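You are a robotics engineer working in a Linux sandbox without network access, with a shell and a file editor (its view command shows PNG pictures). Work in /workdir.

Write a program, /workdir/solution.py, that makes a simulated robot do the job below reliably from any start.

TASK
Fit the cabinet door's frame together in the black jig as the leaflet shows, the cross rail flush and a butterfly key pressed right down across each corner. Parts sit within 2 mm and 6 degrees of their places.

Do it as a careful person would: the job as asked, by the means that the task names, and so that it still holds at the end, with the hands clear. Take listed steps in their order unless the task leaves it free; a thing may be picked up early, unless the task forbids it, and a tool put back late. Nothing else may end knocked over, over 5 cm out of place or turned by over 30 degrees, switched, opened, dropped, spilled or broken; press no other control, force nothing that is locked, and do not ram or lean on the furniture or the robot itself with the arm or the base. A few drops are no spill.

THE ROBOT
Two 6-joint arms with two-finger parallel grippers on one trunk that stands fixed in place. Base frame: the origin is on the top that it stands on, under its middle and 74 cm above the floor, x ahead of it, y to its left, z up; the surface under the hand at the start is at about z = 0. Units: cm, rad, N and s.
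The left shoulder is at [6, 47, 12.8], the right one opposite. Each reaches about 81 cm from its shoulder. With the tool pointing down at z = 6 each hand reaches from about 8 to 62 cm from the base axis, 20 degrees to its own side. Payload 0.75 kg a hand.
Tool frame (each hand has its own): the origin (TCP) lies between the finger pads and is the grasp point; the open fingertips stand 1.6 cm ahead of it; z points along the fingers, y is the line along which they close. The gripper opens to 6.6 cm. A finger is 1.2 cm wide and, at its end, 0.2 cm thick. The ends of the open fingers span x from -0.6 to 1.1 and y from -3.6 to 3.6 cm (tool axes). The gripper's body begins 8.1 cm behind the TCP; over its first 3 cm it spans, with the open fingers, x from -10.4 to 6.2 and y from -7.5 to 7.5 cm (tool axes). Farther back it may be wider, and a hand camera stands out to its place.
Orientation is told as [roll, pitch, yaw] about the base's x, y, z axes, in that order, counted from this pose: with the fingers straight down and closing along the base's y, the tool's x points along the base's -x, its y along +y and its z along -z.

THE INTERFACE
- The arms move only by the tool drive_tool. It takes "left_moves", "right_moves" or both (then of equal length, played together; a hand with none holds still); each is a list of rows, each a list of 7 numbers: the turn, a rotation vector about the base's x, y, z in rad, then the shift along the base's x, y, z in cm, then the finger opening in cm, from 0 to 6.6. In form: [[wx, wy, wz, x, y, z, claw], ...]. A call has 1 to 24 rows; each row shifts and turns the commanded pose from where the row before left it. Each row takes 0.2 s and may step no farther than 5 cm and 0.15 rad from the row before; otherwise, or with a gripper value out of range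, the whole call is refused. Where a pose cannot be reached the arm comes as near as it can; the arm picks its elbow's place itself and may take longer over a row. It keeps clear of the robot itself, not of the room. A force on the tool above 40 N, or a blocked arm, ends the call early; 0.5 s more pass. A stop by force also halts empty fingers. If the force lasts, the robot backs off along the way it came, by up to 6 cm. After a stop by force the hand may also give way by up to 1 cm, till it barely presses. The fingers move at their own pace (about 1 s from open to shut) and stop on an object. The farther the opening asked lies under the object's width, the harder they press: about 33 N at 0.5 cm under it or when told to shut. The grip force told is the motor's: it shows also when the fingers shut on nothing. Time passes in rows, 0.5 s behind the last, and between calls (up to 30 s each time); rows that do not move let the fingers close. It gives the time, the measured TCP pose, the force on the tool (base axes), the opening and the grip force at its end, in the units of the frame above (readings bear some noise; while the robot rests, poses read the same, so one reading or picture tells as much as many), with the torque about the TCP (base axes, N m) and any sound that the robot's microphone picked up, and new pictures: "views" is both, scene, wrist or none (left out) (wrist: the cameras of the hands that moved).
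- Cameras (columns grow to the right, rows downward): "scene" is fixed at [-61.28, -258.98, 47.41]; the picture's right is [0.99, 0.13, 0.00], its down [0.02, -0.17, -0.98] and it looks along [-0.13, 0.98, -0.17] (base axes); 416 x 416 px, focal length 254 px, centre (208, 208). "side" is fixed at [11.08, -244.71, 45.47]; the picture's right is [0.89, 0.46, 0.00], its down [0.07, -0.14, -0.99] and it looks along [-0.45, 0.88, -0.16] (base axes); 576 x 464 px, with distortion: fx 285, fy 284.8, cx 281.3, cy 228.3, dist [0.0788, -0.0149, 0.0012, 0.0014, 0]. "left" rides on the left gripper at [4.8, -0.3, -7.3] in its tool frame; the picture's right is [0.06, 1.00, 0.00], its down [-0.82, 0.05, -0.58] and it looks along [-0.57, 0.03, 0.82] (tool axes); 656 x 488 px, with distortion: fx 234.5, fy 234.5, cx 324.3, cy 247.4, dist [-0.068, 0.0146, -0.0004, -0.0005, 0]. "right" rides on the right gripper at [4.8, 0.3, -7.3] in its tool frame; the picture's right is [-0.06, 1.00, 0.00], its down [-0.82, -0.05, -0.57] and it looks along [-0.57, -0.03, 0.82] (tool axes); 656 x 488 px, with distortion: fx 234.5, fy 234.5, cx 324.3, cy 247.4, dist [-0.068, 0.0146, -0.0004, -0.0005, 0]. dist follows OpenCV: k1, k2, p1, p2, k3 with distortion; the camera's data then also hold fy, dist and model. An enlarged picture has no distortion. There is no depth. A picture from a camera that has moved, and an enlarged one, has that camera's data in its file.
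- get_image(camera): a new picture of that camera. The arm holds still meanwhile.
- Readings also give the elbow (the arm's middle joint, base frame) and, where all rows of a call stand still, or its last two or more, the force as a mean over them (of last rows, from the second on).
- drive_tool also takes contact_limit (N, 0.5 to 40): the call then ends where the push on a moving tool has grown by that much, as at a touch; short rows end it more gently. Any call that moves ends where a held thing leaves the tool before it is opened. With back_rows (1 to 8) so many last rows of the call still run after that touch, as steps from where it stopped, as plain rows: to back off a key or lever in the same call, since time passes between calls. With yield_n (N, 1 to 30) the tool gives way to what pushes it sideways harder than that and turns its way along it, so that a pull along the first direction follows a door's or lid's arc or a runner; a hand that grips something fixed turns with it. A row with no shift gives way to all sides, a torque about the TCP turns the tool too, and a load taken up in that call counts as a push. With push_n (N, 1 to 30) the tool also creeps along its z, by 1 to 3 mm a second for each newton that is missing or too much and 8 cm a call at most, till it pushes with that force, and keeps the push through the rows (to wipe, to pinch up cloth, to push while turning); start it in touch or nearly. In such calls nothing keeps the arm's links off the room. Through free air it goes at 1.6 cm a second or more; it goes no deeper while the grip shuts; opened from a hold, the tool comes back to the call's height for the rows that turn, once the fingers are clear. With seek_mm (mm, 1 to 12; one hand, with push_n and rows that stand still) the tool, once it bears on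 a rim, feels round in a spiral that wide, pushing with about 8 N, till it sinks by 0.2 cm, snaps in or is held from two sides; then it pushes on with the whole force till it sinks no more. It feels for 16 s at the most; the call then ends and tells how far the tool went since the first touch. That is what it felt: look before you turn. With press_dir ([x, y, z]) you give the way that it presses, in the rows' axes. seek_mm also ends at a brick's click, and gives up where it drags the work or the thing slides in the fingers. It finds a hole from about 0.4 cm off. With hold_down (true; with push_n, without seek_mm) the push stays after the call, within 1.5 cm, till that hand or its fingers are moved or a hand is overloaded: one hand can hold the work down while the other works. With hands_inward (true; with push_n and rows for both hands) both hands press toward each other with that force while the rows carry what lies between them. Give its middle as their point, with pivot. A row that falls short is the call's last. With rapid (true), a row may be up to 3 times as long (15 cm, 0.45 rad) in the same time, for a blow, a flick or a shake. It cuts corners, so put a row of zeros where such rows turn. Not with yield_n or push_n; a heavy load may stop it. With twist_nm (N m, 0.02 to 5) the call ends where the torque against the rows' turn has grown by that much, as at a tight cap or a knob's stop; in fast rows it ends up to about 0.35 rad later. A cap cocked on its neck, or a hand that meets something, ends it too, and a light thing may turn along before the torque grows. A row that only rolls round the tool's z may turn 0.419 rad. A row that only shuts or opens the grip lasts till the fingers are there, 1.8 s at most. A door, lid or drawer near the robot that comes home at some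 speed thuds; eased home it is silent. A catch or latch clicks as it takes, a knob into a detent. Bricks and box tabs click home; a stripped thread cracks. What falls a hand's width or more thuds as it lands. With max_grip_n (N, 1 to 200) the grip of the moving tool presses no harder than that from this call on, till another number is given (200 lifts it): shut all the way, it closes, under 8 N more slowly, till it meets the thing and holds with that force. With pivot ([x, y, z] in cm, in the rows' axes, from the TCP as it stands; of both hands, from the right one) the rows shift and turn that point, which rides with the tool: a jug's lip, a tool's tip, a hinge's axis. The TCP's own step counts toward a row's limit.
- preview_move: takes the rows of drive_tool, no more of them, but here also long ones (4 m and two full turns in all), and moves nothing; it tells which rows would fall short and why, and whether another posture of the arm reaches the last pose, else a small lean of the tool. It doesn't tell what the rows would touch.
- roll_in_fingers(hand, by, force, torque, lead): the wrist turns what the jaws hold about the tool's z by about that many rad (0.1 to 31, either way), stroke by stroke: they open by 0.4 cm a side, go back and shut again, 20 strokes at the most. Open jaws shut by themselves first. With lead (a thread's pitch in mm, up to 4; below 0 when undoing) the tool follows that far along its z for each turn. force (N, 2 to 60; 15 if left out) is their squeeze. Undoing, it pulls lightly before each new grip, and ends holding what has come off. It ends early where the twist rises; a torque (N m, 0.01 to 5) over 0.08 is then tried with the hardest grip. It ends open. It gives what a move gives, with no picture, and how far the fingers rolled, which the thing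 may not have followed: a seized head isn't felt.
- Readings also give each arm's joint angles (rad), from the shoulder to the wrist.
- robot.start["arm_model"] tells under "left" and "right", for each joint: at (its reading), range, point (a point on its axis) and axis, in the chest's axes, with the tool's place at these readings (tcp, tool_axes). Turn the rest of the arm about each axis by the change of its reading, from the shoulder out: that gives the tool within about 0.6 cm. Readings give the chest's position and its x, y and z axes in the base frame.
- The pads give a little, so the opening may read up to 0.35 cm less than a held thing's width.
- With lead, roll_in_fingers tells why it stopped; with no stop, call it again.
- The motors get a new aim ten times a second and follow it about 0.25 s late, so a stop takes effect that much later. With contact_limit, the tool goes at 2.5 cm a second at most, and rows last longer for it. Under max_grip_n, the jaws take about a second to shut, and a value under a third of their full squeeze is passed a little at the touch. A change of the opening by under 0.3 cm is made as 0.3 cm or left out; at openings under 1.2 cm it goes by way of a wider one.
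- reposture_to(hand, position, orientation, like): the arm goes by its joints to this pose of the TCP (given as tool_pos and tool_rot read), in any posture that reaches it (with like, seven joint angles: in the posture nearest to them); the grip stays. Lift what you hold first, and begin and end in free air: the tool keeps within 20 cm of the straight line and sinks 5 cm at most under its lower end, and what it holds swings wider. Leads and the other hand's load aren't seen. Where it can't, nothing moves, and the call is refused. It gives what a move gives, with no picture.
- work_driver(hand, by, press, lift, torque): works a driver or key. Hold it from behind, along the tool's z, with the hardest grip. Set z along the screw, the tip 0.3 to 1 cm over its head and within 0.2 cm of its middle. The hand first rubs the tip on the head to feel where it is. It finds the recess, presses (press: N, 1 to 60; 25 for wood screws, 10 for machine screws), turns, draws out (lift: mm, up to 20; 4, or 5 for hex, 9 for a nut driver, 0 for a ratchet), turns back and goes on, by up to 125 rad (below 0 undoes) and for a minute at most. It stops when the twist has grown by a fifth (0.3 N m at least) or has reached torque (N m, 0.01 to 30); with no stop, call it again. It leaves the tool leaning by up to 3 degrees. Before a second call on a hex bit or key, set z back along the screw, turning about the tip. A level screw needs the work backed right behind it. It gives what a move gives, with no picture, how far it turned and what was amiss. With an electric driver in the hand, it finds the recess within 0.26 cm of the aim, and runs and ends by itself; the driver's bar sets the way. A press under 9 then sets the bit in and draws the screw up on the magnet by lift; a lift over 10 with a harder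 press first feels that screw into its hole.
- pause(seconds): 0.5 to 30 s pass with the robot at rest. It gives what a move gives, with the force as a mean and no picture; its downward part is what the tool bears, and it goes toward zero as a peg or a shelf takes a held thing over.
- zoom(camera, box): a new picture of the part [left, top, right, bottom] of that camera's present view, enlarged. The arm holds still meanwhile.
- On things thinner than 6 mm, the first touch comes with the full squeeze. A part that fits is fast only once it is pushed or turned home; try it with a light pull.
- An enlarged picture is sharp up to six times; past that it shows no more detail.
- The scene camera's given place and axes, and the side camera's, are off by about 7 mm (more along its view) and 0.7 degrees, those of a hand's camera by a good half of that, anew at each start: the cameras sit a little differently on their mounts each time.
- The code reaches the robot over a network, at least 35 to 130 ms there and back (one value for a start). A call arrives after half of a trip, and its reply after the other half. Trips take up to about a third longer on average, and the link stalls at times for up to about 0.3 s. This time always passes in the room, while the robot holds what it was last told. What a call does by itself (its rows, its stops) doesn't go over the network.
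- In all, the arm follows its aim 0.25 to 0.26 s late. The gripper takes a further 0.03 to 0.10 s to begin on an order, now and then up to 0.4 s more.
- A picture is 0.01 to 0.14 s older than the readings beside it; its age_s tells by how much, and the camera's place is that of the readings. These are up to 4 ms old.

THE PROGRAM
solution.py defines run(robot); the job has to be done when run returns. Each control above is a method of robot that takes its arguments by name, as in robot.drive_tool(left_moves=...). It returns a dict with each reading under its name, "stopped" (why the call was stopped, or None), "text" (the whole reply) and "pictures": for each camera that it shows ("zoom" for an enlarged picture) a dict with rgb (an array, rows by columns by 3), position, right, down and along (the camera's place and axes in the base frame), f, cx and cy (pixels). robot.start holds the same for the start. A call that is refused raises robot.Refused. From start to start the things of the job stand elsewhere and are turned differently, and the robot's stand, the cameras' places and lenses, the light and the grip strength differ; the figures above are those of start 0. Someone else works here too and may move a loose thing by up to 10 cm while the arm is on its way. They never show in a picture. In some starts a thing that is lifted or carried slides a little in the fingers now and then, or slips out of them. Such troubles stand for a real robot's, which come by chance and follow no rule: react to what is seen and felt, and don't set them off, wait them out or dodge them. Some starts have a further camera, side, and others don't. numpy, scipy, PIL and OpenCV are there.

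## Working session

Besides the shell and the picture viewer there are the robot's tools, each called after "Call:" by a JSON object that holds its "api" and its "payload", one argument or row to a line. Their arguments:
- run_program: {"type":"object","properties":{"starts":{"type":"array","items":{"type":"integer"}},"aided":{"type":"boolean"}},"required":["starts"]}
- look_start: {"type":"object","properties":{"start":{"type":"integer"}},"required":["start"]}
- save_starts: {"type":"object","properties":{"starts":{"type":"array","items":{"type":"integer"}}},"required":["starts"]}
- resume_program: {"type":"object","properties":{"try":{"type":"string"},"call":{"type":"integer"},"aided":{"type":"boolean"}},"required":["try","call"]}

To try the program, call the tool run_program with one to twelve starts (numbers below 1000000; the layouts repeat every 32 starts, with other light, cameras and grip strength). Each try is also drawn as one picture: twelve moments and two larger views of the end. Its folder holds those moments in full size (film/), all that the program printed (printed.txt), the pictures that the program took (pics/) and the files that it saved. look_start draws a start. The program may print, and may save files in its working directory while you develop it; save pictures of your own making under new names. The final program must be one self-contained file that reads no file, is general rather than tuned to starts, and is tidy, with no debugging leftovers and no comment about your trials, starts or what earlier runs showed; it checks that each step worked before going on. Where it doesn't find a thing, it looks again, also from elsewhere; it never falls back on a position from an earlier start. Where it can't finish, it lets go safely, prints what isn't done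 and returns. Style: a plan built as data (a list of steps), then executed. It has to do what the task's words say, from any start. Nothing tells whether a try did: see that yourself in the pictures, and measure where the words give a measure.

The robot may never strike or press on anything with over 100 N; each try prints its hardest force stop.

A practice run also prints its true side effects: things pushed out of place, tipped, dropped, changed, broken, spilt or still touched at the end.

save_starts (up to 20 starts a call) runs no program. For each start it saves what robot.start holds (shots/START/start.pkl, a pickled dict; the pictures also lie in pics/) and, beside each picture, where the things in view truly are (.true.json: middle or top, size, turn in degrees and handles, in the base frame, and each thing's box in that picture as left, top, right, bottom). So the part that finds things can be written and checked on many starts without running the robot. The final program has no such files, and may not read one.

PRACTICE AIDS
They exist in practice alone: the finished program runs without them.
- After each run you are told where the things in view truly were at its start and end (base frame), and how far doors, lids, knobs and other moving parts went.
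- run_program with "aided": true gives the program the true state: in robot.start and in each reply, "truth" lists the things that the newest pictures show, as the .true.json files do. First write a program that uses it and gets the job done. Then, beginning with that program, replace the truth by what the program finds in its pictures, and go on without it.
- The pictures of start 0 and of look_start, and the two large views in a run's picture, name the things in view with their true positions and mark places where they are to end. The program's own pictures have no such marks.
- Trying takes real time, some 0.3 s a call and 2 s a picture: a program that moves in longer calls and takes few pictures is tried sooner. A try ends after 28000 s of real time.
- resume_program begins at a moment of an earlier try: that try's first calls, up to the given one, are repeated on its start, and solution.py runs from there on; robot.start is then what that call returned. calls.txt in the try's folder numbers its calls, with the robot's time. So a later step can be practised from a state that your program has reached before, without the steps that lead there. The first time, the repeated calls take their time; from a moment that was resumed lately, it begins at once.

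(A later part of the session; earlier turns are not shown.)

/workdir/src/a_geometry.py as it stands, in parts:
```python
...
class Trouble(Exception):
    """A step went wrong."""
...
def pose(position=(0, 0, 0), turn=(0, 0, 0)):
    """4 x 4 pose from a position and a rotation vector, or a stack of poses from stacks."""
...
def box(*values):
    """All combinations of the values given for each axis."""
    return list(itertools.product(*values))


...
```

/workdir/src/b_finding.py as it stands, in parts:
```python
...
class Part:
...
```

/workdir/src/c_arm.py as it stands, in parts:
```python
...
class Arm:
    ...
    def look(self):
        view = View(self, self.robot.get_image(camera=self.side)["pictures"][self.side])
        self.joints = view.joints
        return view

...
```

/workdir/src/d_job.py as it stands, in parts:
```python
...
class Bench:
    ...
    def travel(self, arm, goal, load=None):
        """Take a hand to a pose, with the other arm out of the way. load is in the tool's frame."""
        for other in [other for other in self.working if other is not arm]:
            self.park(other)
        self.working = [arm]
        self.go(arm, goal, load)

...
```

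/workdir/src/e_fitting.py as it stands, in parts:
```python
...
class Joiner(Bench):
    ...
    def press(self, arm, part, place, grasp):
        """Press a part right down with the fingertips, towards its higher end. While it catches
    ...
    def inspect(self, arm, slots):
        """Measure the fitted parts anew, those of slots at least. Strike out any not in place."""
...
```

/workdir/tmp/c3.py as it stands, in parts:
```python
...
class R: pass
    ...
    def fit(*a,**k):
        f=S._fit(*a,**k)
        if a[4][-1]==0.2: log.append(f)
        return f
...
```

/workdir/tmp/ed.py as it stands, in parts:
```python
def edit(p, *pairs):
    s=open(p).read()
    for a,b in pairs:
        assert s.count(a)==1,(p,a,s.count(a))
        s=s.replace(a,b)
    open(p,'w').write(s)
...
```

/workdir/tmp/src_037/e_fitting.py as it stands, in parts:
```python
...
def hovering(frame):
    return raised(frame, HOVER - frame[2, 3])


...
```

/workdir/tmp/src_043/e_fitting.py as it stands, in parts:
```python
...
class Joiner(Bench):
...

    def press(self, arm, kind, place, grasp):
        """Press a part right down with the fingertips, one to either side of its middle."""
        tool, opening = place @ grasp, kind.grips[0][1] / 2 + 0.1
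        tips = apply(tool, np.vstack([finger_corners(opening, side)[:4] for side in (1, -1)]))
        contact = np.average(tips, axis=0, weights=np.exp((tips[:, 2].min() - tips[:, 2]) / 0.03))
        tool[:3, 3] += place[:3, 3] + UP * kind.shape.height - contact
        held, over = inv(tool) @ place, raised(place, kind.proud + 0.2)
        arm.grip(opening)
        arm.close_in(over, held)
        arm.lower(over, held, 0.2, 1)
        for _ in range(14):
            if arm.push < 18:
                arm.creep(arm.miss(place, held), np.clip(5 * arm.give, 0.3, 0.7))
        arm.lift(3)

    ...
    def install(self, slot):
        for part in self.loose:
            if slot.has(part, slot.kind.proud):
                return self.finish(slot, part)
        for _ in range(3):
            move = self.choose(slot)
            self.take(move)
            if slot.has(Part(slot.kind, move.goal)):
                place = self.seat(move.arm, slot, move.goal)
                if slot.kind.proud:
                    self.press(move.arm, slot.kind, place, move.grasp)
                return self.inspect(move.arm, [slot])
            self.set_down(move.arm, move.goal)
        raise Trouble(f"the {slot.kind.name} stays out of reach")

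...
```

```bash
cd /workdir && cat src/d_job.py
```

```text
# ------------------------------------------------------------------------------------- the bench

# The room that the robot keeps its arms out of, in the base frame: around its post and shoulders.
ROBOT_BLOCKS = [block(box((-13, 4), (-8, 8), (0, 100)))] + [
    upright(circle(radius) + (6, y), 0, height)
    for y in (47, -47) for radius, height in ((12.2, 9), (10.8, 24))]
# Where the left hand looks at the table, in the base frame; the right hand mirrors it.
SURVEY_SPOTS = [(49, 8), (29, 8), (10, 12), (10, 28), (29, 33), (49, 33), (49, 60), (29, 60),
                (10, 66)]
OPEN_HAND = hand_points(OPEN)
JIG_FLOOR = box([0], (0, 5, -5), [0])  # spots where a part can change hands
BACK = pose((0, 0, -7))  # a hand's retreat from a part that the other one holds
HOVER = 4.2  # of the lowest point of hand or load, while the camera measures


@dataclass(eq=False)
class Slot:
    name: str
    kind: Kind
    frame: np.ndarray
    sits_in: tuple = ()  # the slots whose parts hold it, if the jig doesn't

    @property
    def places(self):
        return [self.frame @ level(0, 0, 0, turn) for turn in self.kind.turns]

    def has(self, part, proud=0.0):
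        """Whether a part is in this place, as far as a camera can tell, or that much above it."""
        errors = part.points - apply(np.array(self.places), part.kind.shape.points)
        errors[..., 2] -= np.clip(errors[..., 2], -0.2, proud)
        worst = np.maximum(norm(errors[..., :2], axis=2), abs(errors[..., 2])).max(1)
        return part.kind is self.kind and worst.min() < 0.32


def key_slot(name, rail, side):
    """The key across the corner at which a rail and a side meet."""
    x, y = np.sign((rail.frame + side.frame)[:2, 3]) * (np.array([DOOR_X, DOOR_Y]) / 2 - KEY_INSET)
    return Slot(name, KEY, level(x, y, POCKET_FLOOR, -np.sign(x * y) * np.pi / 4), (rail, side))


FAR_RAIL = Slot("far rail", RAIL, level(7.5, 0, 0, np.pi / 2))
NEAR_RAIL = Slot("near rail", RAIL, level(-7.5, 0, 0, -np.pi / 2))
LEFT_SIDE = Slot("left side", SIDE, level(0, 11, 0, np.pi))
RIGHT_SIDE = Slot("right side", SIDE, level(0, -11, 0, 0))
SLOTS = [
    FAR_RAIL, NEAR_RAIL, LEFT_SIDE, RIGHT_SIDE,
    Slot("cross rail", CROSS, level(0, 0, 0, 0), (FAR_RAIL, NEAR_RAIL)),
    key_slot("far left key", FAR_RAIL, LEFT_SIDE),
    key_slot("near left key", NEAR_RAIL, LEFT_SIDE),
    key_slot("far right key", FAR_RAIL, RIGHT_SIDE),
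    key_slot("near right key", NEAR_RAIL, RIGHT_SIDE),
]


@dataclass
class Move:
    cost: float
    part: Part
    arm: Arm
    grip: Grip
    grasp: np.ndarray  # the tool's pose in the part's frame
    goal: np.ndarray


def hovering(frame):
    return raised(frame, max(HOVER - frame[2, 3], 0))


def grasps_of(kind, grip):
    """Poses of the tool in a part's frame."""
    leans = np.arange(-kind.most_lean, kind.most_lean + 0.01, 0.15)
    spot, flip, lean = np.array(box(kind.grip_spots, (0, np.pi), leans)).T
    tips = pose(np.c_[spot, 0 * spot, kind.grip_height + 0.55 * abs(np.sin(lean))],
                np.outer(grip.yaw + flip, UP))
    return tips @ pose(turn=np.outer(lean, (0, 1, 0))) @ DOWN @ pose(-TIP)


def meetings(giver, give, taker, take):
    """Poses of a part, in front of the robot, at which two arms reach their grasps on it with the
    hands in a V; those that leave the joints the most play come first."""
    across, up = unit(give[:3, 2] - take[:3, 2]), -unit(give[:3, 2] + take[:3, 2])
    vee = pose((give + take)[:3, 3] / 2, rotvec(np.c_[np.cross(across, up), across, up]))
    x, z, roll, pitch, yaw = np.array(box((28, 36), (22, 30), *[(0, 0.4, -0.4)] * 3)).T
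    places = pose(np.c_[x, 0 * x, z], np.c_[roll, pitch, yaw])
    frames = giver.origin @ places @ level(0, 0, 0, np.pi * (giver.side == "left")) @ inv(vee)
    play = np.min([arm.solve(frames @ grasp @ back)[1] for back in (np.eye(4), BACK)
                   for arm, grasp in ((giver, give), (taker, take))], axis=0)
    return frames[np.argsort(-play)[:np.sum(play > AMPLE_PLAY)]]


class Bench:
    """The arms, and what is known of the things on the table."""

    def __init__(self, robot):
        self.arms = [Arm(robot, side) for side in ("left", "right")]
        self.working = list(self.arms)  # those that aren't parked; the last has any load
        self.fixed, self.loose, self.fitted = [], [], {}
        self.handled, self.surveys = None, 0

    def part_blocks(self, but=None):
        return blocks_of(part for part in (*self.loose, *self.fitted.values()) if part is not but)

    def obstacles(self, arm, but=None):
        return [*placed_blocks(ROBOT_BLOCKS, arm.origin), *self.fixed, *self.part_blocks(but)]

    # Getting about

    def travel(self, arm, goal, load=None):
        """Take a hand to a pose, with the other arm out of the way. load is in the tool's frame."""
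        for other in [other for other in self.working if other is not arm]:
            self.park(other)
        self.working = [arm]
        self.go(arm, goal, load)

    def go(self, arm, goal, load=None):
        """Go directly, or else by way of the arm's resting pose."""
        points = np.vstack([OPEN_HAND, *([load.points[::6]] if load else [])])
        other = self.arms[arm is self.arms[0]]
        obstacles = self.obstacles(arm) + placed_blocks(hand_blocks(other.width), other.tool())
        for stops in ([arm.tool(), goal], [arm.tool(), arm.rest, goal]):
            paths = [arm.route(start, end, points, obstacles, 4 if load else 9)
                     for start, end in zip(stops, stops[1:])]
            if all(path is not None for path in paths):
                return arm.follow(np.vstack(paths))
        raise NoWay(f"the {arm.side} arm finds no way")

    def park(self, arm):
        self.go(arm, arm.rest)
        self.working = [other for other in self.working if other is not arm]

    def look_at(self, arm, target, distance, turn=(0, 0, 0), slant=0):
        goals = arm.viewpoints(np.array(target, float), distance, turn, slant)
        gaps = gap_to(self.obstacles(arm), apply(goals, OPEN_HAND)).min(1)
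        for goal in goals[gaps > 1.5][:5]:
            with contextlib.suppress(NoWay):
                self.travel(arm, goal)
                return arm.look()
        raise NoWay(f"the {arm.side} arm finds no place to look from")

    # Getting to know the table

    def find_jig(self):
        arm = self.arms[0]
        for y in (0, -22, 22):
            target = np.array([32, y, 2.3])
            for _ in range(3):
                score, jig = spot_jig(self.look_at(arm, target, 30), target)
                if score < 0.42:
                    break
                if norm(jig[:2, 3] - target[:2]) < 10:
                    for each in self.arms:
                        each.base = inv(jig)
                    self.fixed = FURNITURE
                    return
                target[:2] = jig[:2, 3]
        raise Trouble("the jig is not to be seen")

    def calibrate(self, arm):
        for distance, turn in ((29, (0, 0, 0)), (22, (-0.25, 0, 0.7)), (24, (0, 0, 1.5)),
                               (16, (0, 0, 0)), (22, (0.25, 0, -0.7)), (24, (0, 0, -1.5))):
            view = self.look_at(arm, (-1, 0, 1), distance, turn)
            guess = np.eye(4) if arm.sightings else spot_jig(view, JIG.height * UP)[1]
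            seen = fit(JIG, guess, [view], (3, 3, 3, 0.1, 0.1, 0.1),
                       (2.5, 1.8, 1.2, 0.8, 0.5, 0.3, 0.2, 0.1))
            if seen.score > 0.5:
                arm.learn(view, seen)
        if len(arm.sightings) < 4:
            raise Trouble(f"the {arm.side} hand's camera does not make out the jig")

    def pair_of_views(self, arm, target, distance, yaw):
        """A steep view and a slanting one. Where they show the jig, it recalibrates the arm."""
        views = []
        for slant in (0, 0.8):
            views.append(self.look_at(arm, target, distance, (0, 0, yaw), slant))
            seen = fit(JIG, np.eye(4), views[-1:], (0.3, 0.3, 0.3, 0.01, 0.01, 0.01),
                       (0.8, 0.5, 0.3, 0.2, 0.1), self.part_blocks())
            if seen.score > 0.6 and seen.count > 100:
                arm.learn(views[-1], seen)
        return views

    def survey(self):
        """Find the loose parts, each time from other angles."""
        views, yaw = [], (0, 0.6, -0.6)[self.surveys % 3]
        self.surveys += 1
        for arm in self.arms:
            if len(arm.sightings) < 4:
                self.calibrate(arm)
            for x, y in SURVEY_SPOTS:
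                target = apply(arm.origin, (x, y * np.sign(arm.pivots[1, 1]), 0))[0]
                turn = (0, 0.3, 0) if x < 15 else (0, 0, yaw)
                with contextlib.suppress(NoWay):
                    views.append(self.look_at(arm, target, 31, turn))
        corners = apply(self.arms[0].origin, box((-4, 70), (-78, 60), [0]))
        top = TopView(views, corners.min(0), corners.max(0))
        self.fixed = [*FURNITURE, *top.tall_things()]
        former, self.loose = self.loose, []
        self.note(top.flat_parts([OVER_JIG, *self.fixed]))
        for part in former:
            lost = self.lacks(part.kind) and gap_to(self.part_blocks(), part.frame[:3, 3]) > 0.7
            if part is not self.handled and (lost or tilt_of(part.frame) > 0.7):
                self.search(part.kind, part.frame[:3, 3], yaw)
        if self.handled:
            self.search(self.handled.kind, self.handled.frame[:3, 3], yaw)
        for kind in filter(self.lacks, KINDS):
            self.search(kind, np.zeros(3), yaw + 0.3)

    def search(self, kind, spot, yaw):
        """Look closely around a spot, for parts that lie tilted or on top of something."""
        arm = min(self.arms, key=lambda arm: norm(arm.shoulder - spot))
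        known = [*self.fitted.values(), *(part for part in self.loose if part.kind is not kind)]
        with contextlib.suppress(NoWay):
            views = self.pair_of_views(arm, (spot[0] - 2, spot[1], 1), 24, yaw)
            found = [*TopView(views[:1], spot - 24, spot + 24).fallen_parts(kind, views, known),
                     *(part for slot in SLOTS if slot.kind is kind and slot not in self.fitted
                       for part in self.entered(kind, slot.frame, views))]
            self.note([*known, *sorted(found, key=lambda part: -part.seen.evidence)])

    def entered(self, kind, place, views):
        """The part, if any, that the views show in a place or part of the way in."""
        screens = JIG.blocks + blocks_of(self.fitted.values())
        parts = []
        for start in raised(place, np.array([0, 0.5, 1])):
            seen = fit(kind.shape, start, views, (0.2, 0.2, 0.3, 0.1, 0.1, 0.03),
                       (0.4, 0.3, 0.2, 0.1), screens)
            off = untwist(inv(place) @ seen.frame)
            clear = seen.score > (0.6 if kind.shape.dim else 0.72) and seen.count > 40
            if clear and norm(off[:2]) < 0.45 and off[2] > -0.35:
                parts.append(Part(kind, seen.frame, seen))
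        return sorted(parts, key=lambda part: part.seen.score)[-1:]

    def note(self, found):
        """Take in parts, in place of any that they overlap, and keep the surest of each kind."""
        parts = distinct([*self.fitted.values(), *found, *self.loose])
        parts = sorted((part for part in parts if part not in self.fitted.values()),
                       key=lambda part: -part.seen.score)
        self.loose = [part for kind in KINDS
                      for part in [part for part in parts if part.kind is kind][:self.wanted(kind)]]

    def wanted(self, kind):
        return kind.count - sum(slot.kind is kind for slot in self.fitted)

    def lacks(self, kind):
        return sum(part.kind is kind for part in self.loose) < self.wanted(kind)

    # Choosing

    def grasp_costs(self, arm, grasps, frame, opening, but=None):
        """What speaks against each grasp of a part that lies at frame; infinite if it can't be."""
        tools = raised(frame @ grasps, np.array([[0], [HOVER - frame[2, 3]]]))
        play, things = arm.solve(tools)[1].min(0), [*self.fixed, *self.part_blocks(but)]
        gap = gap_to(flattened(things, 5), apply(tools, hand_points(opening))).min((0, 2))
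        room = gap_to(placed_blocks(ROBOT_BLOCKS, arm.origin), apply(tools, OPEN_HAND)).min((0, 2))
        costs = (4 * tilt_of(tools[0] @ DOWN) ** 2 + 0.1 * abs((grasps @ pose(TIP))[:, 0, 3])
                 + 10 * np.maximum(0.22 - play, 0) + 3 * np.maximum(0.7 - gap, 0)
                 + 8 * np.maximum(0.3 - room, 0))
        for mishap in arm.mishaps:
            distance = norm(step_between(tools[0], mishap) / (4, 4, 8, 0.3, 0.3, 0.3), axis=1)
            costs += 2 * np.exp(-distance)
        return np.where((play > AMPLE_PLAY) & (gap > 0.2) & (room > -2.5), costs, np.inf)

    def costs_at(self, kind, frame, but=None):
        """The costs of grasps by arm, grip and grasp."""
        return np.array([[self.grasp_costs(arm, grasps_of(kind, grip), frame, grip.span + 1.2, but)
                          + grip.cost for grip in kind.grips] for arm in self.arms])

    def choose(self, slot):
        """The next move towards filling a slot: into it, or else to a spot within better reach.
        A part that lies on something else goes first."""
        kind = slot.kind
        parts = [part for part in self.loose if part.kind is kind]
        if not parts:
            raise Trouble(f"no {kind.name} is to be seen")
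        for part in parts:
            if kind is KEY and tilt_of(part.frame) > 0.7:  # either of its faces may serve as top
                part.frame = min(part.frame, part.frame @ pose(UP * kind.shape.height) @ DOWN,
                                 key=lambda frame: self.costs_at(kind, frame, part).min())
        taking = np.array([self.costs_at(kind, part.frame, part)
                           - 20 * (part.frame[2, 3] > TABLE_Z + 0.4) for part in parts])
        goals = slot.places
        nearest = min(parts, key=lambda part: norm((part.frame - slot.frame)[:3, 3]))
        laying = [self.costs_at(kind, raised(goal, kind.home[0] - 0.1), nearest) for goal in goals]
        for costs in laying:
            costs[:, 1:] = np.inf
        fitting, shoulders = np.min(laying, axis=0), [arm.shoulder for arm in self.arms]
        for frame in itertools.islice(self.free_spots(kind, shoulders, JIG_FLOOR), 150):
            if (taking + np.min(laying, axis=0)).min() <= taking.min() + fitting.min() + 1.5:
                break
            costs = self.costs_at(kind, frame)
            goals.append(frame)
            laying.append(costs + 1 + (costs + fitting).min())
        costs = np.array([taking + costs for costs in laying])
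        for index in np.argsort(costs, axis=None)[:min(np.isfinite(costs).sum(), 30)]:
            goal, part, arm, grip, grasp = np.unravel_index(index, costs.shape)
            move = Move(costs.flat[index], parts[part], self.arms[arm], kind.grips[grip],
                        grasps_of(kind, kind.grips[grip])[grasp], goals[goal])
            if self.has_route(move):
                return move
        raise Trouble(f"no hand can take the {kind.name} to its place")

    def has_route(self, move):
        points = np.vstack([OPEN_HAND, Part(move.part.kind, inv(move.grasp)).points[::6]])
        ends = [hovering(frame) @ move.grasp for frame in (move.part.frame, move.goal)]
        return move.arm.route(*ends, points, self.obstacles(move.arm, move.part), 4) is not None

    def choose_handover(self, part):
        """How to pass on a rolled part: the giver's move, the taker, and its upright grasp."""
        kind, pairs = part.kind, []
        grip = Grip(0, THICKNESS if part.roll % 2 else kind.grips[0].span, LOOSELY)
        gives = tumbled((-part.roll * np.pi / 2, 0, 0)) @ grasps_of(kind, grip)
        takes = grasps_of(kind, kind.grips[0])
        splay = np.arccos(np.clip(gives[:, :3, 2] @ takes[:, :3, 2].T, -1, 1))
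        for giver, taker in itertools.permutations(self.arms):
            spots = itertools.islice(self.free_spots(kind, [taker.shoulder, np.zeros(3)]), 24)
            laying = np.min([self.grasp_costs(taker, takes, spot, OPEN) for spot in spots], axis=0)
            taking = self.grasp_costs(giver, gives, part.frame, grip.span + 1.2, part)
            costs = taking[:, None] + laying + 4 * abs(splay - np.pi / 2)
            pairs += [(costs[i, j], giver, taker, gives[i], takes[j])
                      for i, j in np.argwhere(np.isfinite(costs) & (splay < 2.5))]
        hand, fingers = hand_blocks(grip.span + 2), hand_points(kind.grips[0].span)
        pairs = (pair for pair in sorted(pairs, key=lambda pair: pair[0])
                 if gap_to(hand, apply(inv(pair[3]) @ pair[4], [*fingers, *OPEN_HAND])).min() > 1.2)
        for cost, giver, taker, give, take in itertools.islice(pairs, 200):
            for meeting in meetings(giver, give, taker, take)[:3]:
                move = Move(cost, part, giver, grip, give, meeting)
                if self.has_route(move):
                    return move, taker, take
        raise Trouble(f"the hands cannot turn the {kind.name} over")

    def free_spots(self, kind, near, also=()):
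        """Poses in which a part can lie clear, on the table or at the spots also, in the order of
        their distance from the farthest of the points near."""
        arm = self.arms[0]
        obstacles = flattened(self.obstacles(arm), 20)
        table = apply(arm.origin, box(np.arange(15, 51, 5), np.arange(-55, 56, 5), [0]))
        spots = [*((x, y, TABLE_Z) for x, y, _ in table if abs(y) < 42), *also]
        for spot in sorted(spots, key=lambda spot: norm(np.subtract(spot, near), axis=1).max()):
            for yaw in np.arange(4 * (3 - len(kind.turns))) * np.pi / 4:
                frame = level(*spot, yaw)
                if gap_to(obstacles, Part(kind, raised(frame, 0.1)).points).min() > 1:
                    yield frame
```

```bash
cd /workdir && cat src/e_fitting.py src/f_plan.py src/debug.py
```

```text
# -------------------------------------------------------------------------------------- fitting

FLUSH = 0.2  # by how much a pressed part may stand above its place


class Joiner(Bench):
    """Takes the parts to their places."""

    def __init__(self, robot):
        super().__init__(robot)
        self.load, self.grip = None, None  # the part that is held, in the tool's frame, and how
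        self.stuck = set()

    # Picking up

    def locate(self, arm, part):
        """Measure a loose part from close by. It must not fit much better shifted lengthwise."""
        views, screens = [arm.look()], [*JIG.blocks, *self.part_blocks(part)]
        starts = part.frame @ pose(box((0, 2.2, -2.2, 4.4, -4.4), [0], [0]))
        seen, *shifted = (fit(part.kind.shape, start, views, (1, 1, 0.3, 0.02, 0.02, 0.1),
                              (1.2, 0.8, 0.5, 0.3, 0.2, 0.2), screens) for start in starts)
        if seen.score < max([0.58] + [other.score - 0.15 for other in shifted if other.count > 40]):
            raise Trouble(f"the {part.kind.name} is no longer where it was")
        part.frame = seen.frame

    def holds(self, arm, grip=None):
        return arm.opening == 0 and abs(arm.width - (grip or self.grip).span + 0.1) < 0.3

    def take(self, move):
        arm, part, kind = move.arm, move.part, move.part.kind
        held, clear = inv(move.grasp), kind.shape.height + 0.5 - kind.grip_height
        arm.opening, self.handled = move.grip.span + 1.4, None
        self.travel(arm, raised(part.frame, clear + 3) @ inv(held))
        self.locate(arm, part)
        arm.close_in(raised(part.frame, clear), held)
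        arm.lower(raised(part.frame, clear), held, 0.3, 3)
        self.locate(arm, part)
        arm.lower(raised(part.frame, clear), held, 0.3, 3)
        arm.lower(part.frame, held, 0.15, 3)
        self.handled, self.grip = part, move.grip
        arm.grip(0)
        if not self.holds(arm):
            arm.grip(move.grip.span + 1.4)
            raise Trouble(f"the fingers have missed the {kind.name}")
        self.loose.remove(part)
        self.load = Part(kind, held)
        arm.lift(max(HOVER - part.frame[2, 3], 3))
        self.measure_load(arm)

    # Measuring

    def measure_load(self, arm, also=()):
        """Find how the load sits in the fingers. Gives the views, which show the points also."""
        kind, views = self.load.kind, [arm.look()]
        if not self.holds(arm):
            raise Trouble(f"the {kind.name} has slipped out")
        start, margin = views[0].tool @ self.load.frame, 0.25
        if kind is KEY:
            around = apply(start, box((-2, 2), (-1.4, 1.4), (-0.8, 2.2)))
            views.append(arm.zoom(views[0], np.vstack([around, *also])))
            margin = -0.1  # its ends, right at the pads, tell how far off it is
        kept = fit(kind.shape, start, views[-1:], self.grip.slack, (0.12, 0.1, 0.07), margin=margin)
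        kept.score += 0.04
        slid = [fit(kind.shape, raised(start, -way), views[-1:], self.grip.slack,
                    (0.5, 0.3, 0.2, 0.1, 0.07), margin=margin) for way in (0, 0.5, -0.7)]
        seen = max(kept, *slid, key=lambda seen: seen.score)
        if seen.score < 0.5:
            raise Trouble(f"the {kind.name} has shifted in the fingers")
        self.load.frame = inv(views[0].tool) @ seen.frame
        return views

    def gauge(self, arm, slot, goal):
        """Measure the load and its place from one pose of the camera. Gives that place."""
        views = self.measure_load(arm, apply(goal, box((-2.5, 2.5), (-2.5, 2.5), [1.2])))
        own = Part(self.load.kind, views[0].tool @ self.load.frame).blocks
        jig = fit(JIG, np.eye(4), views[:1], (0.12, 0.12, 0.12, 0.004, 0.004, 0.004),
                  (0.5, 0.3, 0.2, 0.1), own + self.part_blocks()).frame
        if not slot.sits_in:
            return jig @ goal
        ends = apply(goal, np.outer((1, -1), (slot.kind.shape.points[:, 0].max(), 0, 0)))
        for holder in slot.sits_in:
            part = self.fitted[holder]
            seen = fit(part.kind.shape, jig @ part.frame, views,
                       (0.1, 0.1, 0.05, 0.003, 0.003, 0.005), (0.3, 0.2, 0.15, 0.08),
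                       own + JIG.blocks + self.part_blocks(part))
            end = norm(apply(inv(holder.frame), ends)[:, :2] * (1, 0.5), axis=1).argmin()
            ends[end] = apply(seen.frame @ inv(holder.frame), ends[end])[0]
        along = ends[0] - ends[1]
        return level(*ends.mean(0), np.arctan2(along[1], along[0]))

    # Putting down

    def settle(self, arm, place, approach, guided, home):
        """Lower the load to its place, wiggling it where it catches. Tells whether it has come to
        bear within home of it."""
        kind, held = self.load.kind, self.load.frame
        lever = 0.7 * kind.shape.points[:, 0].max()
        stations = [place @ pose((0, y, z)) for y, z in approach]
        arm.close_in(stations[0], held)
        for station in stations:
            arm.lower(station, held, 0.08 if station is stations[-1] else 0.15, lever)
        arm.pushed, wiggles, stalls = min(arm.pushed, 0.2), 0, 0
        for _ in range(40):
            miss = arm.miss(place, held)
            low = -miss[2] < np.interp(wiggles, (2, 8), home)
            if low and (arm.pushed > 0.3 or arm.push > 4):
                return True
            free = place[:2, :2][:, -miss[2] > guided]  # the directions that are left to the arm
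            for step in (miss, arm.trim):
                step[:2], step[5] = free @ free.T @ step[:2], step[5] * free.any()
            if low or arm.push < 3.5:
                arm.creep(miss, max(0.25, 2 * arm.give))
            elif stalls < 12:
                way = yaw_of(place) + kind.tight_way + 1.2 * (wiggles - wiggles // 3)
                wiggle = np.array([np.cos(way), np.sin(way), 0, 0, 0, 0])
                if wiggles % 3 == 2:
                    wiggle = np.array([0, 0, 0, 0, 0, 1 / max(lever, 4)])
                wiggle *= min(0.25 + 0.04 * stalls, 0.6)
                arm.creep(miss, 1.2 * arm.give * (arm.push < 10), wiggle)
                wiggles += 1
                stalls += arm.miss(place, held)[2] < miss[2] + 0.15
            else:
                break
        return False

    def carry_to(self, arm, goal):
        self.travel(arm, hovering(goal) @ inv(self.load.frame), self.load)

    def let_go(self, arm):
        """Open the fingers and draw them up."""
        arm.relax()
        self.handled.frame = arm.tool() @ self.load.frame
        arm.grip(self.grip.span + 1.2)
        self.load = None
        arm.lift(3.5)

    def set_down(self, arm, goal):
        self.carry_to(arm, goal)
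        self.measure_load(arm)
        self.settle(arm, goal, ((0, 0.8),), (0.15, 0.15), (0.3, 0.6))
        self.let_go(arm)
        part = self.handled
        part.frame = level(*part.frame[:2, 3], goal[2, 3], yaw_of(part.frame))
        self.loose.append(part)

    def seat(self, arm, slot, goal):
        kind = slot.kind
        for _ in range(4):
            self.carry_to(arm, goal)
            place = self.gauge(arm, slot, goal)
            if self.settle(arm, place, kind.approach, kind.guided, kind.home):
                self.let_go(arm)
                return place
            arm.lift(2.5)
        raise Trouble(f"the {slot.name} does not go in")

    def press(self, arm, part, place, grasp):
        """Press a part right down with the fingertips, towards its higher end. While it catches
        on a rim, they drag it to and fro."""
        kind, lie = part.kind, inv(place) @ part.frame
        slope = np.clip(lie[0, 0] * lie[2, 0] / 0.05, -1, 1)
        place = place @ pose((1.5 * max(kind.grip_spots) * slope, 0, 0))
        tool, opening = place @ grasp, kind.grips[0].span / 2 + 0.1
        tips = apply(tool, np.vstack([finger_corners(opening, side)[:4] for side in (1, -1)]))
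        contact = np.average(tips, axis=0, weights=np.exp((tips[:, 2].min() - tips[:, 2]) / 0.03))
        tool[:3, 3] += place[:3, 3] + UP * kind.shape.height - contact
        held, over = inv(tool) @ place, raised(place, kind.proud + 0.2)
        arm.grip(opening)
        arm.close_in(over, held)
        arm.lower(over, held, 0.2, 1)
        ways = list(yaw_of(place) + np.pi / 2 + np.arange(8) * np.pi / 3)
        for _ in range(22):
            miss = arm.miss(place, held)
            if arm.push > 6 and -miss[2] > 0.45 and ways:
                way = ways.pop(0)
                wiggle = 0.5 * np.array([np.cos(way), np.sin(way), 0, 0, 0, 0])
                arm.creep(0 * miss, arm.give * (arm.push < 10), wiggle)
            elif arm.push < 18:
                arm.creep(miss * (arm.push < 6), np.clip(5 * arm.give, 0.3, 0.7))
        arm.lift(3)

    # Turning over

    def turn_over(self, part):
        """Pass a part that lies on a wrong face to the other hand, which lays it down upright."""
        move, taker, grasp = self.choose_handover(part)
        giver, grip = move.arm, part.kind.grips[0]
        self.take(move)
        self.carry_to(giver, move.goal)
        self.measure_load(giver)
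        part.frame, taker.opening = giver.tool() @ self.load.frame, OPEN
        self.loose.append(part)
        self.go(taker, part.frame @ grasp @ BACK)
        self.working = [taker, giver]
        try:
            for short in (3.5, 0):
                self.locate(taker, part)
                taker.slide(part.frame @ grasp @ pose((0, 0, -short)))
            taker.grip(0)
            if not self.holds(taker, grip):
                raise Trouble(f"the {taker.side} hand has missed the {part.kind.name}")
            self.working.reverse()
            self.load.frame, self.grip = inv(taker.tool()) @ part.frame, grip
        finally:
            empty = self.working[0]
            empty.grip(min(empty.width + 2, OPEN))
            empty.slide(empty.tool() @ BACK)
            self.park(empty)
            self.loose.remove(part)
        self.measure_load(taker)
        self.put_away(taker)
        self.search(part.kind, part.frame[:3, 3], 0)

    # Checking

    def inspect(self, arm, slots):
        """Measure the fitted parts anew, those of slots at least. Strike out any not in place."""
        arm.opening, confirmed = OPEN, set()
        for yaw in (0, 0.7, -0.7):
            middle = np.mean([slot.frame[:3, 3] for slot in slots], axis=0)
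            views = self.pair_of_views(arm, middle / 2 + (-3, 0, 1), 21, yaw)
            shown = [slot for slot, part in self.fitted.items() if all(
                view.shows(part.points).mean() > 0.5 for view in views)]
            confirmed |= {slot for slot in shown if self.confirm(slot, views)}
            slots = [slot for slot in self.fitted if slot in {*slots, *shown} - confirmed]
            if not slots:
                return
        for slot in slots:
            self.handled = self.fitted.pop(slot)
        raise Trouble(f"the {slots[-1].name} is not in its place")

    def confirm(self, slot, views):
        """Whether the views show a slot's part in place, right down and the right way up."""
        part, kind = self.fitted[slot], slot.kind
        spread, screens = (0.2, 0.2, 0.4, 0.04, 0.04, 0.02), [*JIG.blocks, *self.part_blocks(part)]
        near, far = (fit(kind.shape, part.frame, views, spread, radii, screens)
                     for radii in ((0.3, 0.2, 0.1), (1.2, 0.8, 0.5, 0.3, 0.2, 0.1)))
        seen, floor = far if far.score > near.score + 0.05 else near, slot.frame[2, 3]
        if seen.score < 0.6 or not slot.has(Part(kind, seen.frame)):
            return False
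        if kind.proud and seen.frame[2, 3] > floor + FLUSH:
            return False
        if kind is not KEY:
            start = raised(part.frame @ tumbled((0, np.pi, 0)), THICKNESS / 2)
            upturned = fit(kind.shape, start, views, spread, (0.5, 0.3, 0.2, 0.1), screens)
            if upturned.evidence > seen.evidence and upturned.frame[2, 3] > floor + 2.5:
                return False
        part.frame = level(*seen.frame[:2, 3], floor, yaw_of(seen.frame))
        return True

    # Steps

    def install(self, slot):
        for part in [part for part in self.loose if part.roll and part.kind is not KEY]:
            self.turn_over(part)
        for part in self.loose:
            if slot.has(part, 0 if slot in self.stuck else slot.kind.proud):
                return self.finish(slot, part)
        self.stuck.discard(slot)
        for _ in range(3):
            move = self.choose(slot)
            self.take(move)
            if slot.has(Part(slot.kind, move.goal)):
                place = self.seat(move.arm, slot, move.goal)
                if slot.kind.proud:
                    entered = self.entered(slot.kind, place, [move.arm.look()])
                    if not entered:
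                        raise Trouble(f"the {slot.name} has not stayed in")
                    self.press(move.arm, entered[0], place, move.grasp)
                self.fitted[slot] = Part(slot.kind, move.goal)
                return self.inspect(move.arm, [slot])
            self.set_down(move.arm, move.goal)
        raise Trouble(f"the {slot.kind.name} stays out of reach")

    def finish(self, slot, part):
        """Go on with a part that is found to have entered its place. Should that not take it
        home, it counts as stuck and is taken out the next time."""
        self.stuck.add(slot)
        self.loose.remove(part)
        self.fitted[slot] = Part(part.kind, slot.frame)
        grasps, over = grasps_of(part.kind, part.kind.grips[0]), raised(slot.frame, THICKNESS)
        costs = np.array([self.grasp_costs(arm, grasps, over, 2) for arm in self.arms])
        hand, grasp = np.unravel_index(costs.argmin(), costs.shape)
        arm = self.arms[hand]
        if part.kind.proud:
            self.travel(arm, hovering(slot.frame) @ grasps[grasp])
            self.press(arm, part, slot.frame, grasps[grasp])
        self.inspect(arm, [slot])

    def check_all(self):
        self.inspect(self.working[0], list(self.fitted))

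    def free_hands(self):
        """Lay down what is held, open the fingers and raise them."""
        for arm in self.working:
            arm.mishaps.append(arm.tool())
            arm.take_command()
            if self.load and arm is self.working[-1]:
                self.handled.frame = arm.tool() @ self.load.frame
                entered = any(slot.has(self.handled, slot.kind.proud) for slot in SLOTS)
                if self.holds(arm) and not entered:
                    with contextlib.suppress(Trouble):
                        self.put_away(arm)
                self.load = None
            arm.grip(max(arm.opening, min(arm.width + 1.2, OPEN)))
            arm.lift(np.clip(10 - arm.tool()[2, 3], 0, 6))
            arm.opening = OPEN

    def put_away(self, arm):
        """Lay the load on a free spot of the table, or failing that on whatever is under it."""
        part, grasps = self.handled, inv(self.load.frame)[None]
        arm.lift(2)
        spots = self.free_spots(part.kind, [part.frame[:3, 3], arm.shoulder])
        for most, frame in itertools.product((4, 12), spots):
            if self.grasp_costs(arm, grasps, raised(frame, 1), self.grip.span + 1.2)[0] < most:
                with contextlib.suppress(NoWay):
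                    self.carry_to(arm, frame)
                    break
        for _ in range(60):
            if arm.push < 6:
                arm.creep(np.zeros(6), 0.4)
        self.let_go(arm)

    def clear_hands(self):
        for arm in self.working:
            self.park(arm)


# ----------------------------------------------------------------------------------------- plan

@dataclass(eq=False)
class Step:
    name: str
    action: object  # a method of Joiner
    slot: Slot = None


FREE_HANDS = Step("free the hands", Joiner.free_hands)
SURVEY = Step("look over the table", Joiner.survey)
CLEAR_HANDS = Step("take the hands clear", Joiner.clear_hands)
PLAN = [
    FREE_HANDS,
    Step("find the jig", Joiner.find_jig),
    SURVEY,
    *(Step(f"fit the {slot.name}", Joiner.install, slot) for slot in SLOTS),
    Step("check the whole frame", Joiner.check_all),
    CLEAR_HANDS,
]
MOST_SETBACKS = 6  # in any one step


def run(robot):
    """Work through the plan. After a setback, free the hands, look again and carry on."""
    joiner, done, setbacks = Joiner(robot), set(), dict.fromkeys(PLAN, 0)

    def to_do():
        return [step for step in PLAN if step not in done and step.slot not in joiner.fitted]

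    while to_do() and setbacks[to_do()[0]] < MOST_SETBACKS:
        step = to_do()[0]
        try:
            if step.slot:
                step.action(joiner, step.slot)
            else:
                step.action(joiner)
                done.add(step)
        except (Trouble, robot.Refused) as trouble:
            print(f"Setback in '{step.name}': {trouble}")
            setbacks[step] += 1
            done -= {FREE_HANDS, SURVEY}
    if not to_do():
        print("The frame is fitted together.")
        return
    print("Not done:", "; ".join(step.name for step in to_do() if step not in (FREE_HANDS, SURVEY)))
    for step in (FREE_HANDS, CLEAR_HANDS):
        with contextlib.suppress(Trouble, robot.Refused):
            step.action(joiner)


# ======================================================================== development only
import pickle as _pickle, time as _time, traceback as _tb
np.set_printoptions(precision=3, suppress=True, linewidth=200)
class Recorder:
    def __init__(s, robot):
        s.r = robot; s.start = robot.start; s.Refused = robot.Refused; s.log = []; s.n = 0; s.truth = {}
    def __getattr__(s, name):
        def call(**kw):
            r = getattr(s.r, name)(**kw); s.n += 1
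            q = {k: v for k, v in r.items() if k != 'pictures'}
            q['pictures'] = {c: {k: v for k, v in p.items() if k != 'rgb'} for c, p in (r.get('pictures') or {}).items()}
            s.log.append((name, kw, q))
            if r.get('stopped'): _long('  [%d] STOPPED' % s.n, r['stopped'])
            elif 'out of reach' in r.get('text', '') or 'short' in r.get('text', ''): print('  [%d] TEXT' % s.n, [l for l in r['text'].split('\n') if 'reach' in l or 'short' in l])
            return r
        return call
NOTES = []
_view_init = View.__init__
def _vi(self, arm, picture):
    _view_init(self, arm, picture); self.n = getattr(arm.robot, 'n', 0); self.cam = 'zoom' if 'dist' not in picture else arm.side
    self.meta = {k: v for k, v in picture.items() if k != 'rgb'}
View.__init__ = _vi
def _freeze(v): return dict(n=v.n, cam=v.cam, side=v.arm.side, joints=v.joints, width=v.width, tool=v.tool, camera=v.camera, meta=v.meta)
_fit = fit
def fit(shape, start, views, spread, radii, screens=(), margin=0.25):
    f = _fit(shape, start, views, spread, radii, screens, margin)
    if spread[3] != 0.2: NOTES.append(('fit', shape_name(shape), start, [_freeze(v) for v in views], spread, radii, list(screens), f.frame, f.score, f.count))
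    return f
def shape_name(s):
    for k, v in globals().items():
        if v is s and k.isupper(): return k
        if hasattr(v, 'shape') and getattr(v, 'shape') is s and k.isupper(): return k
_run = run
def run(robot):
    rec = Recorder(robot); t = _time.time(); REC[:] = [rec]
    try: _run(rec)
    except Exception: _tb.print_exc(file=__import__('sys').stdout)
    finally:
        print('calls', rec.n, 'real %.0f s, cpu %.0f s' % (_time.time() - t, _time.process_time()))
        _pickle.dump(dict(start={k: v for k, v in rec.start.items() if k != 'pictures'}, log=rec.log, notes=NOTES, first=rec.n - len(rec.log)), open('log.pkl', 'wb'))
def checkpoint(label, state):
    import io
    class P(_pickle.Pickler):
        def persistent_id(s, o):
            if type(o) is Recorder: return 'robot'
            if isinstance(o, type) and globals().get(o.__name__) is o and o.__module__ == __name__: return ('class', o.__name__)
            for i, k in enumerate(KINDS):
                if o is k: return ('kind', i)
            for i, k in enumerate(SLOTS):
                if o is k: return ('slot', i)
    f = io.BytesIO(); P(f, 1).dump(state); n = REC[0].n
    open('state_%d.pkl' % n, 'wb').write(f.getvalue()); print('== checkpoint', label, 'call', n)
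def restore(robot, run, n):
    import glob
    class U(_pickle.Unpickler):
        def persistent_load(s, p): return robot if p == 'robot' else globals()[p[1]] if p[0] == 'class' else (KINDS if p[0] == 'kind' else SLOTS)[p[1]]
    robot.n = n
    return U(open(glob.glob('/workdir/runs/%s*/state_%d.pkl' % (run, n))[0], 'rb')).load()
REC = []
def true_parts(robot, arm):
    """Truth of the last pictures, in the base frame."""
    for _, _, r in robot.log[::-1]:
        t = r.get('truth')
        if t: return t['things'] if isinstance(t, dict) else t
def _wrap(cls, name, before=None, after=None):
    f = getattr(cls, name)
    def g(self, *a, **k):
        x = before(self, *a, **k) if before else None
        r = f(self, *a, **k)
        if after: after(self, r, x, *a, **k)
        return r
    g.__name__ = name; setattr(cls, name, g)
def _n(): return REC[0].n if REC else 0
def _f(v, d=2): return ' '.join('%.*f' % (d, x) for x in v)
LONG = []
def _long(*a): LONG.append(' '.join(map(str, a))); open('long.txt', 'a').write(LONG[-1] + '\n')
def _short(*a): print(*a); _long(*a)
def _lastfits(k): return ' '.join('%s%.2f/%d' % (n[1][0], n[8], n[9]) for n in NOTES[k:])
_checkpoint = checkpoint
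def checkpoint(label, state):
    import io, contextlib
    with contextlib.redirect_stdout(io.StringIO()): _checkpoint(label, state)
    _long('== checkpoint', label, _n())
if REC is not None:
    _wrap(Bench, 'survey', None, lambda s, r, x: (_short('[%d] survey' % _n(), ''.join(p.kind.name[0] for p in s.loose), 'tall', len(s.fixed) - len(FURNITURE), 'cal', [len(a.sightings) for a in s.arms])))
    _wrap(Joiner, 'install', lambda s, slot: checkpoint(slot.name, s))
    _wrap(Bench, 'choose', None, lambda s, m, x, slot: _long('[%d]' % _n(), slot.name, m.arm.side, 'span %.1f cost %.1f lean %.2f spot %.1f' % (m.grip.span, m.cost, tilt_of(m.grasp @ DOWN), (m.grasp @ pose(TIP))[0, 3]), 'RELAY ' + _f(m.goal[:3, 3], 0) if not slot.has(Part(slot.kind, m.goal)) else ''))
    _wrap(Joiner, 'locate', lambda s, a, p: (len(NOTES), p.frame), lambda s, r, x, a, p: _long('  [%d] locate' % _n(), _lastfits(x[0]).split()[0], _f(step_between(x[1], p.frame)[[0, 1, 2, 5]])))
    _wrap(Joiner, 'measure_load', lambda s, *a: (len(NOTES), s.load.frame), lambda s, r, x, a, *k: _long('  [%d] load' % _n(), 'w', a.width, _lastfits(x[0]), _f(untwist(inv(x[1]) @ s.load.frame), 3)))
    _wrap(Joiner, 'gauge', lambda s, *a: len(NOTES), lambda s, r, x, a, slot, goal: (_long('  [%d] gauge' % _n(), _lastfits(x + 4), _f(untwist(inv(goal) @ r), 3)), checkpoint('gauge', (s, a, slot, goal, r))))
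    TRACE = []
    def _creep(s, r, x, miss, sink, wiggle=None): TRACE.append((s.tool(), s.push, wiggle is not None))
    _wrap(Arm, 'creep', None, _creep)
    def _settled(s, r, x, arm, place, *a):
        kind, held = s.load.kind, s.load.frame
        at = [untwist(inv(place) @ t @ held) for t, _, _ in TRACE]
        _long('  [%d] settle' % _n(), r, 'n', len(TRACE), 'wig', sum(t[2] for t in TRACE), ' '.join('%.1f,%.1f,%.1f%s(%.0f)' % (*u[:3] * 10, '*' * t[2], t[1]) for u, t in list(zip(at, TRACE))[-8:]), _f(at[-1][3:] * 1000, 0), 'F', _f(REC[0].log[-1][2][arm.side + '_contact_force'], 0))
        print('%s%d/%d%s' % (kind.name[0], len(TRACE), sum(t[2] for t in TRACE), '' if r else '!'), end=' ')
    _wrap(Joiner, 'settle', lambda *a, **k: TRACE.clear(), _settled)
    def _conf(s, r, x, slot, views):
        if len(NOTES) == x: return _long('  [%d] confirm' % _n(), slot.name, 'unseen')
        n = NOTES[x + 1] if NOTES[x + 1][8] > NOTES[x][8] + .05 else NOTES[x]
        e = min((untwist(inv(slot.frame @ level(0, 0, 0, t)) @ n[7]) for t in slot.kind.turns), key=lambda e: abs(e[5]))
        if not r or slot is list(s.fitted)[-1] or len(s.fitted) == 9: _long('  [%d] confirm' % _n(), slot.name, r, _lastfits(x), _f(e[:3]), _f(e[3:], 3))
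        if not r: print('?' + slot.kind.name[0], end=' ')
    _wrap(Joiner, 'confirm', lambda *a: len(NOTES), _conf)
    _wrap(Bench, 'entered', lambda *a: len(NOTES), lambda s, r, x, kind, place, views: _long('  [%d] entered' % _n(), kind.name, _lastfits(x), _f(untwist(inv(place) @ max(NOTES[x:], key=lambda n: n[8])[7])), bool(r)))
    _wrap(Joiner, 'turn_over', lambda s, p: (checkpoint('turn', (s, p)), _short('[%d] TURN' % _n(), p.kind.name, p.roll)))
    _wrap(Bench, 'choose_handover', None, lambda s, r, x, p: _long('  handover', r[0].arm.side, 'cost %.1f' % r[0].cost, *('| lean %.2f spot %.1f' % (np.arcsin(g[0, 2]), (g @ pose(TIP))[0, 3]) for g in (r[0].grasp, r[2])), _f(r[0].goal[:3, 3], 0)))
    _wrap(Joiner, 'free_hands', lambda s: _n() and checkpoint('setback', s))
    _wrap(Bench, 'search', lambda s, *a: (checkpoint('search', (s, *a)), _time.process_time())[1], lambda s, r, x, kind, spot, yaw: _long('  [%d] search' % _n(), kind.name, _f(spot, 0), 'cpu %.0f' % (_time.process_time() - x), ' | '.join(_f(untwist(p.frame)[:3], 1) + ' t%.2f' % tilt_of(p.frame) for p in s.loose if p.kind is kind)))
    def print(*a, **k):
        import builtins
        if str(a[0]).startswith('Setback'): a = ('[%d] ' % _n() + a[0][:110],); _long(*a)
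        builtins.print(*a, **k)
    for _st in PLAN: _st.action = getattr(Joiner, _st.action.__name__)
```

```bash
cd /workdir && cp -r src tmp/src_061 && cat > tmp/e7.py <<'EOF'
import sys; sys.path.insert(0, 'tmp')
from ed import *
edit('src/e_fitting.py',
('''        starts = part.frame @ pose(box((0, 2.2, -2.2, 4.4, -4.4), [0], [0]))
        seen, *shifted = (fit(part.kind.shape, start, views, (1, 1, 0.3, 0.02, 0.02, 0.1),
                              (1.2, 0.8, 0.5, 0.3, 0.2, 0.2), screens) for start in starts)
''', '''        spread, radii = (1, 1, 0.3, 0.02, 0.02, 0.1), (1.2, 0.8, 0.5, 0.3, 0.2, 0.2)
        far, *shifted = (fit(part.kind.shape, start, views, spread, radii, screens)
                         for start in part.frame @ pose(box((0, 2.2, -2.2, 4.4, -4.4), [0], [0])))
        near = fit(part.kind.shape, part.frame, views, spread, radii[2:], screens)
        seen = near if near.score > far.score + 0.05 else far
'''),
('''    def press(self, arm, part, place, grasp):
        """Press a part right down with the fingertips, towards its higher end. While it catches
        on a rim, they drag it to and fro."""
        kind, lie = part.kind, inv(place) @ part.frame
''', '''    def press(self, arm, kind, place, grasp):
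        """Press the part under the hand right down with the fingertips, towards its higher end.
        While it catches on a rim, they drag it to and fro."""
        entered = self.entered(kind, place, [arm.look()])
        if not entered:
            raise Trouble(f"the {kind.name} has not stayed in")
        lie = inv(place) @ entered[0].frame
'''),
('''                    entered = self.entered(slot.kind, place, [move.arm.look()])
                    if not entered:
                        raise Trouble(f"the {slot.name} has not stayed in")
                    self.press(move.arm, entered[0], place, move.grasp)
''', '''                    self.press(move.arm, slot.kind, place, move.grasp)
'''),
('''        self.loose.remove(part)
        self.fitted[slot] = Part(part.kind, slot.frame)
        grasps, over''', '''        self.handled = part
        grasps, over'''),
('''        arm = self.arms[hand]
        if part.kind.proud:
            self.travel(arm, hovering(slot.frame) @ grasps[grasp])
            self.press(arm, part, slot.frame, grasps[grasp])
        self.inspect(arm, [slot])
''', '''        arm = self.arms[hand]
        if part.kind.proud:
            self.travel(arm, hovering(slot.frame) @ grasps[grasp])
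            self.press(arm, part.kind, slot.frame, grasps[grasp])
        self.loose.remove(part)
        self.fitted[slot] = Part(part.kind, slot.frame)
        self.inspect(arm, [slot])
'''))
EOF
python tmp/e7.py; cat tmp/ed.py; grep -h "entered" runs/05[3-9]*/long.txt runs/06*/long.txt | awk '{print $3,$4, $NF}' | sort | uniq -c; cat tmp/c3.py
```

```text
def edit(p, *pairs):
    s=open(p).read()
    for a,b in pairs:
        assert s.count(a)==1,(p,a,s.count(a))
        s=s.replace(a,b)
    open(p,'w').write(s)
def between(p, start, end, new):
    s=open(p).read(); i=s.index(start); j=s.index(end,i) if end else len(s)
    open(p,'w').write(s[:i]+new+s[j:])
     98 butterfly key False
    122 butterfly key True
     33 cross rail False
     40 cross rail True
     42 long rail False
     33 short side False
      6 short side True
"""replay searches: c3.py RUN:call:kind ..."""
import sys,glob,time; sys.path[:0]=['tmp']
from lg import *; import solution as S
class R: pass
for a in sys.argv[1:]:
    run,call=a.split(':'); call=int(call); L=load(run)
    st=sorted(int(f.split('_')[-1][:-4]) for f in glob.glob(L['dir']+'/state_*.pkl')); n0=max(s for s in st if s<call-1)
    j,kind,spot,yaw=S.restore(R(),run,n0)
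    N=[n for n in L['notes'] if n[1]=='JIG' and n0<n[3][0]['n']<=call]
    vs=[thaw(S,L,n[3][0]) for n in N[:2]]
    known=[*j.fitted.values(),*(p for p in j.loose if p.kind is not kind)]
    log=[]; old=S.fit
    def fit(*a,**k):
        f=S._fit(*a,**k)
        if a[4][-1]==0.2: log.append(f)
        return f
    S.fit=fit; t=time.process_time()
    P=sorted(S.TopView(vs[:1],spot-24,spot+24).fallen_parts(kind,vs,known),key=lambda p:-p.seen.evidence); S.fit=old
    print(a,kind.name,'cpu %.0f'%(time.process_time()-t))
    for p0 in S.distinct(known+P)[len(known):]:
        seen=set()
        for p in P:
            f=[f for f in log if f.frame is p.frame][0]
            if S.norm(p.frame[:3,3]-p0.frame[:3,3])<4 and abs(p.roll) not in seen:
                seen.add(abs(p.roll)); print('   roll',p.roll,p.frame[:3,3].round(1),'up',p.frame[2,:3].round(2),'score %.2f count %d merit %.0f'%(f.score,f.count,(f.score-.5)*f.count))
        print()
```

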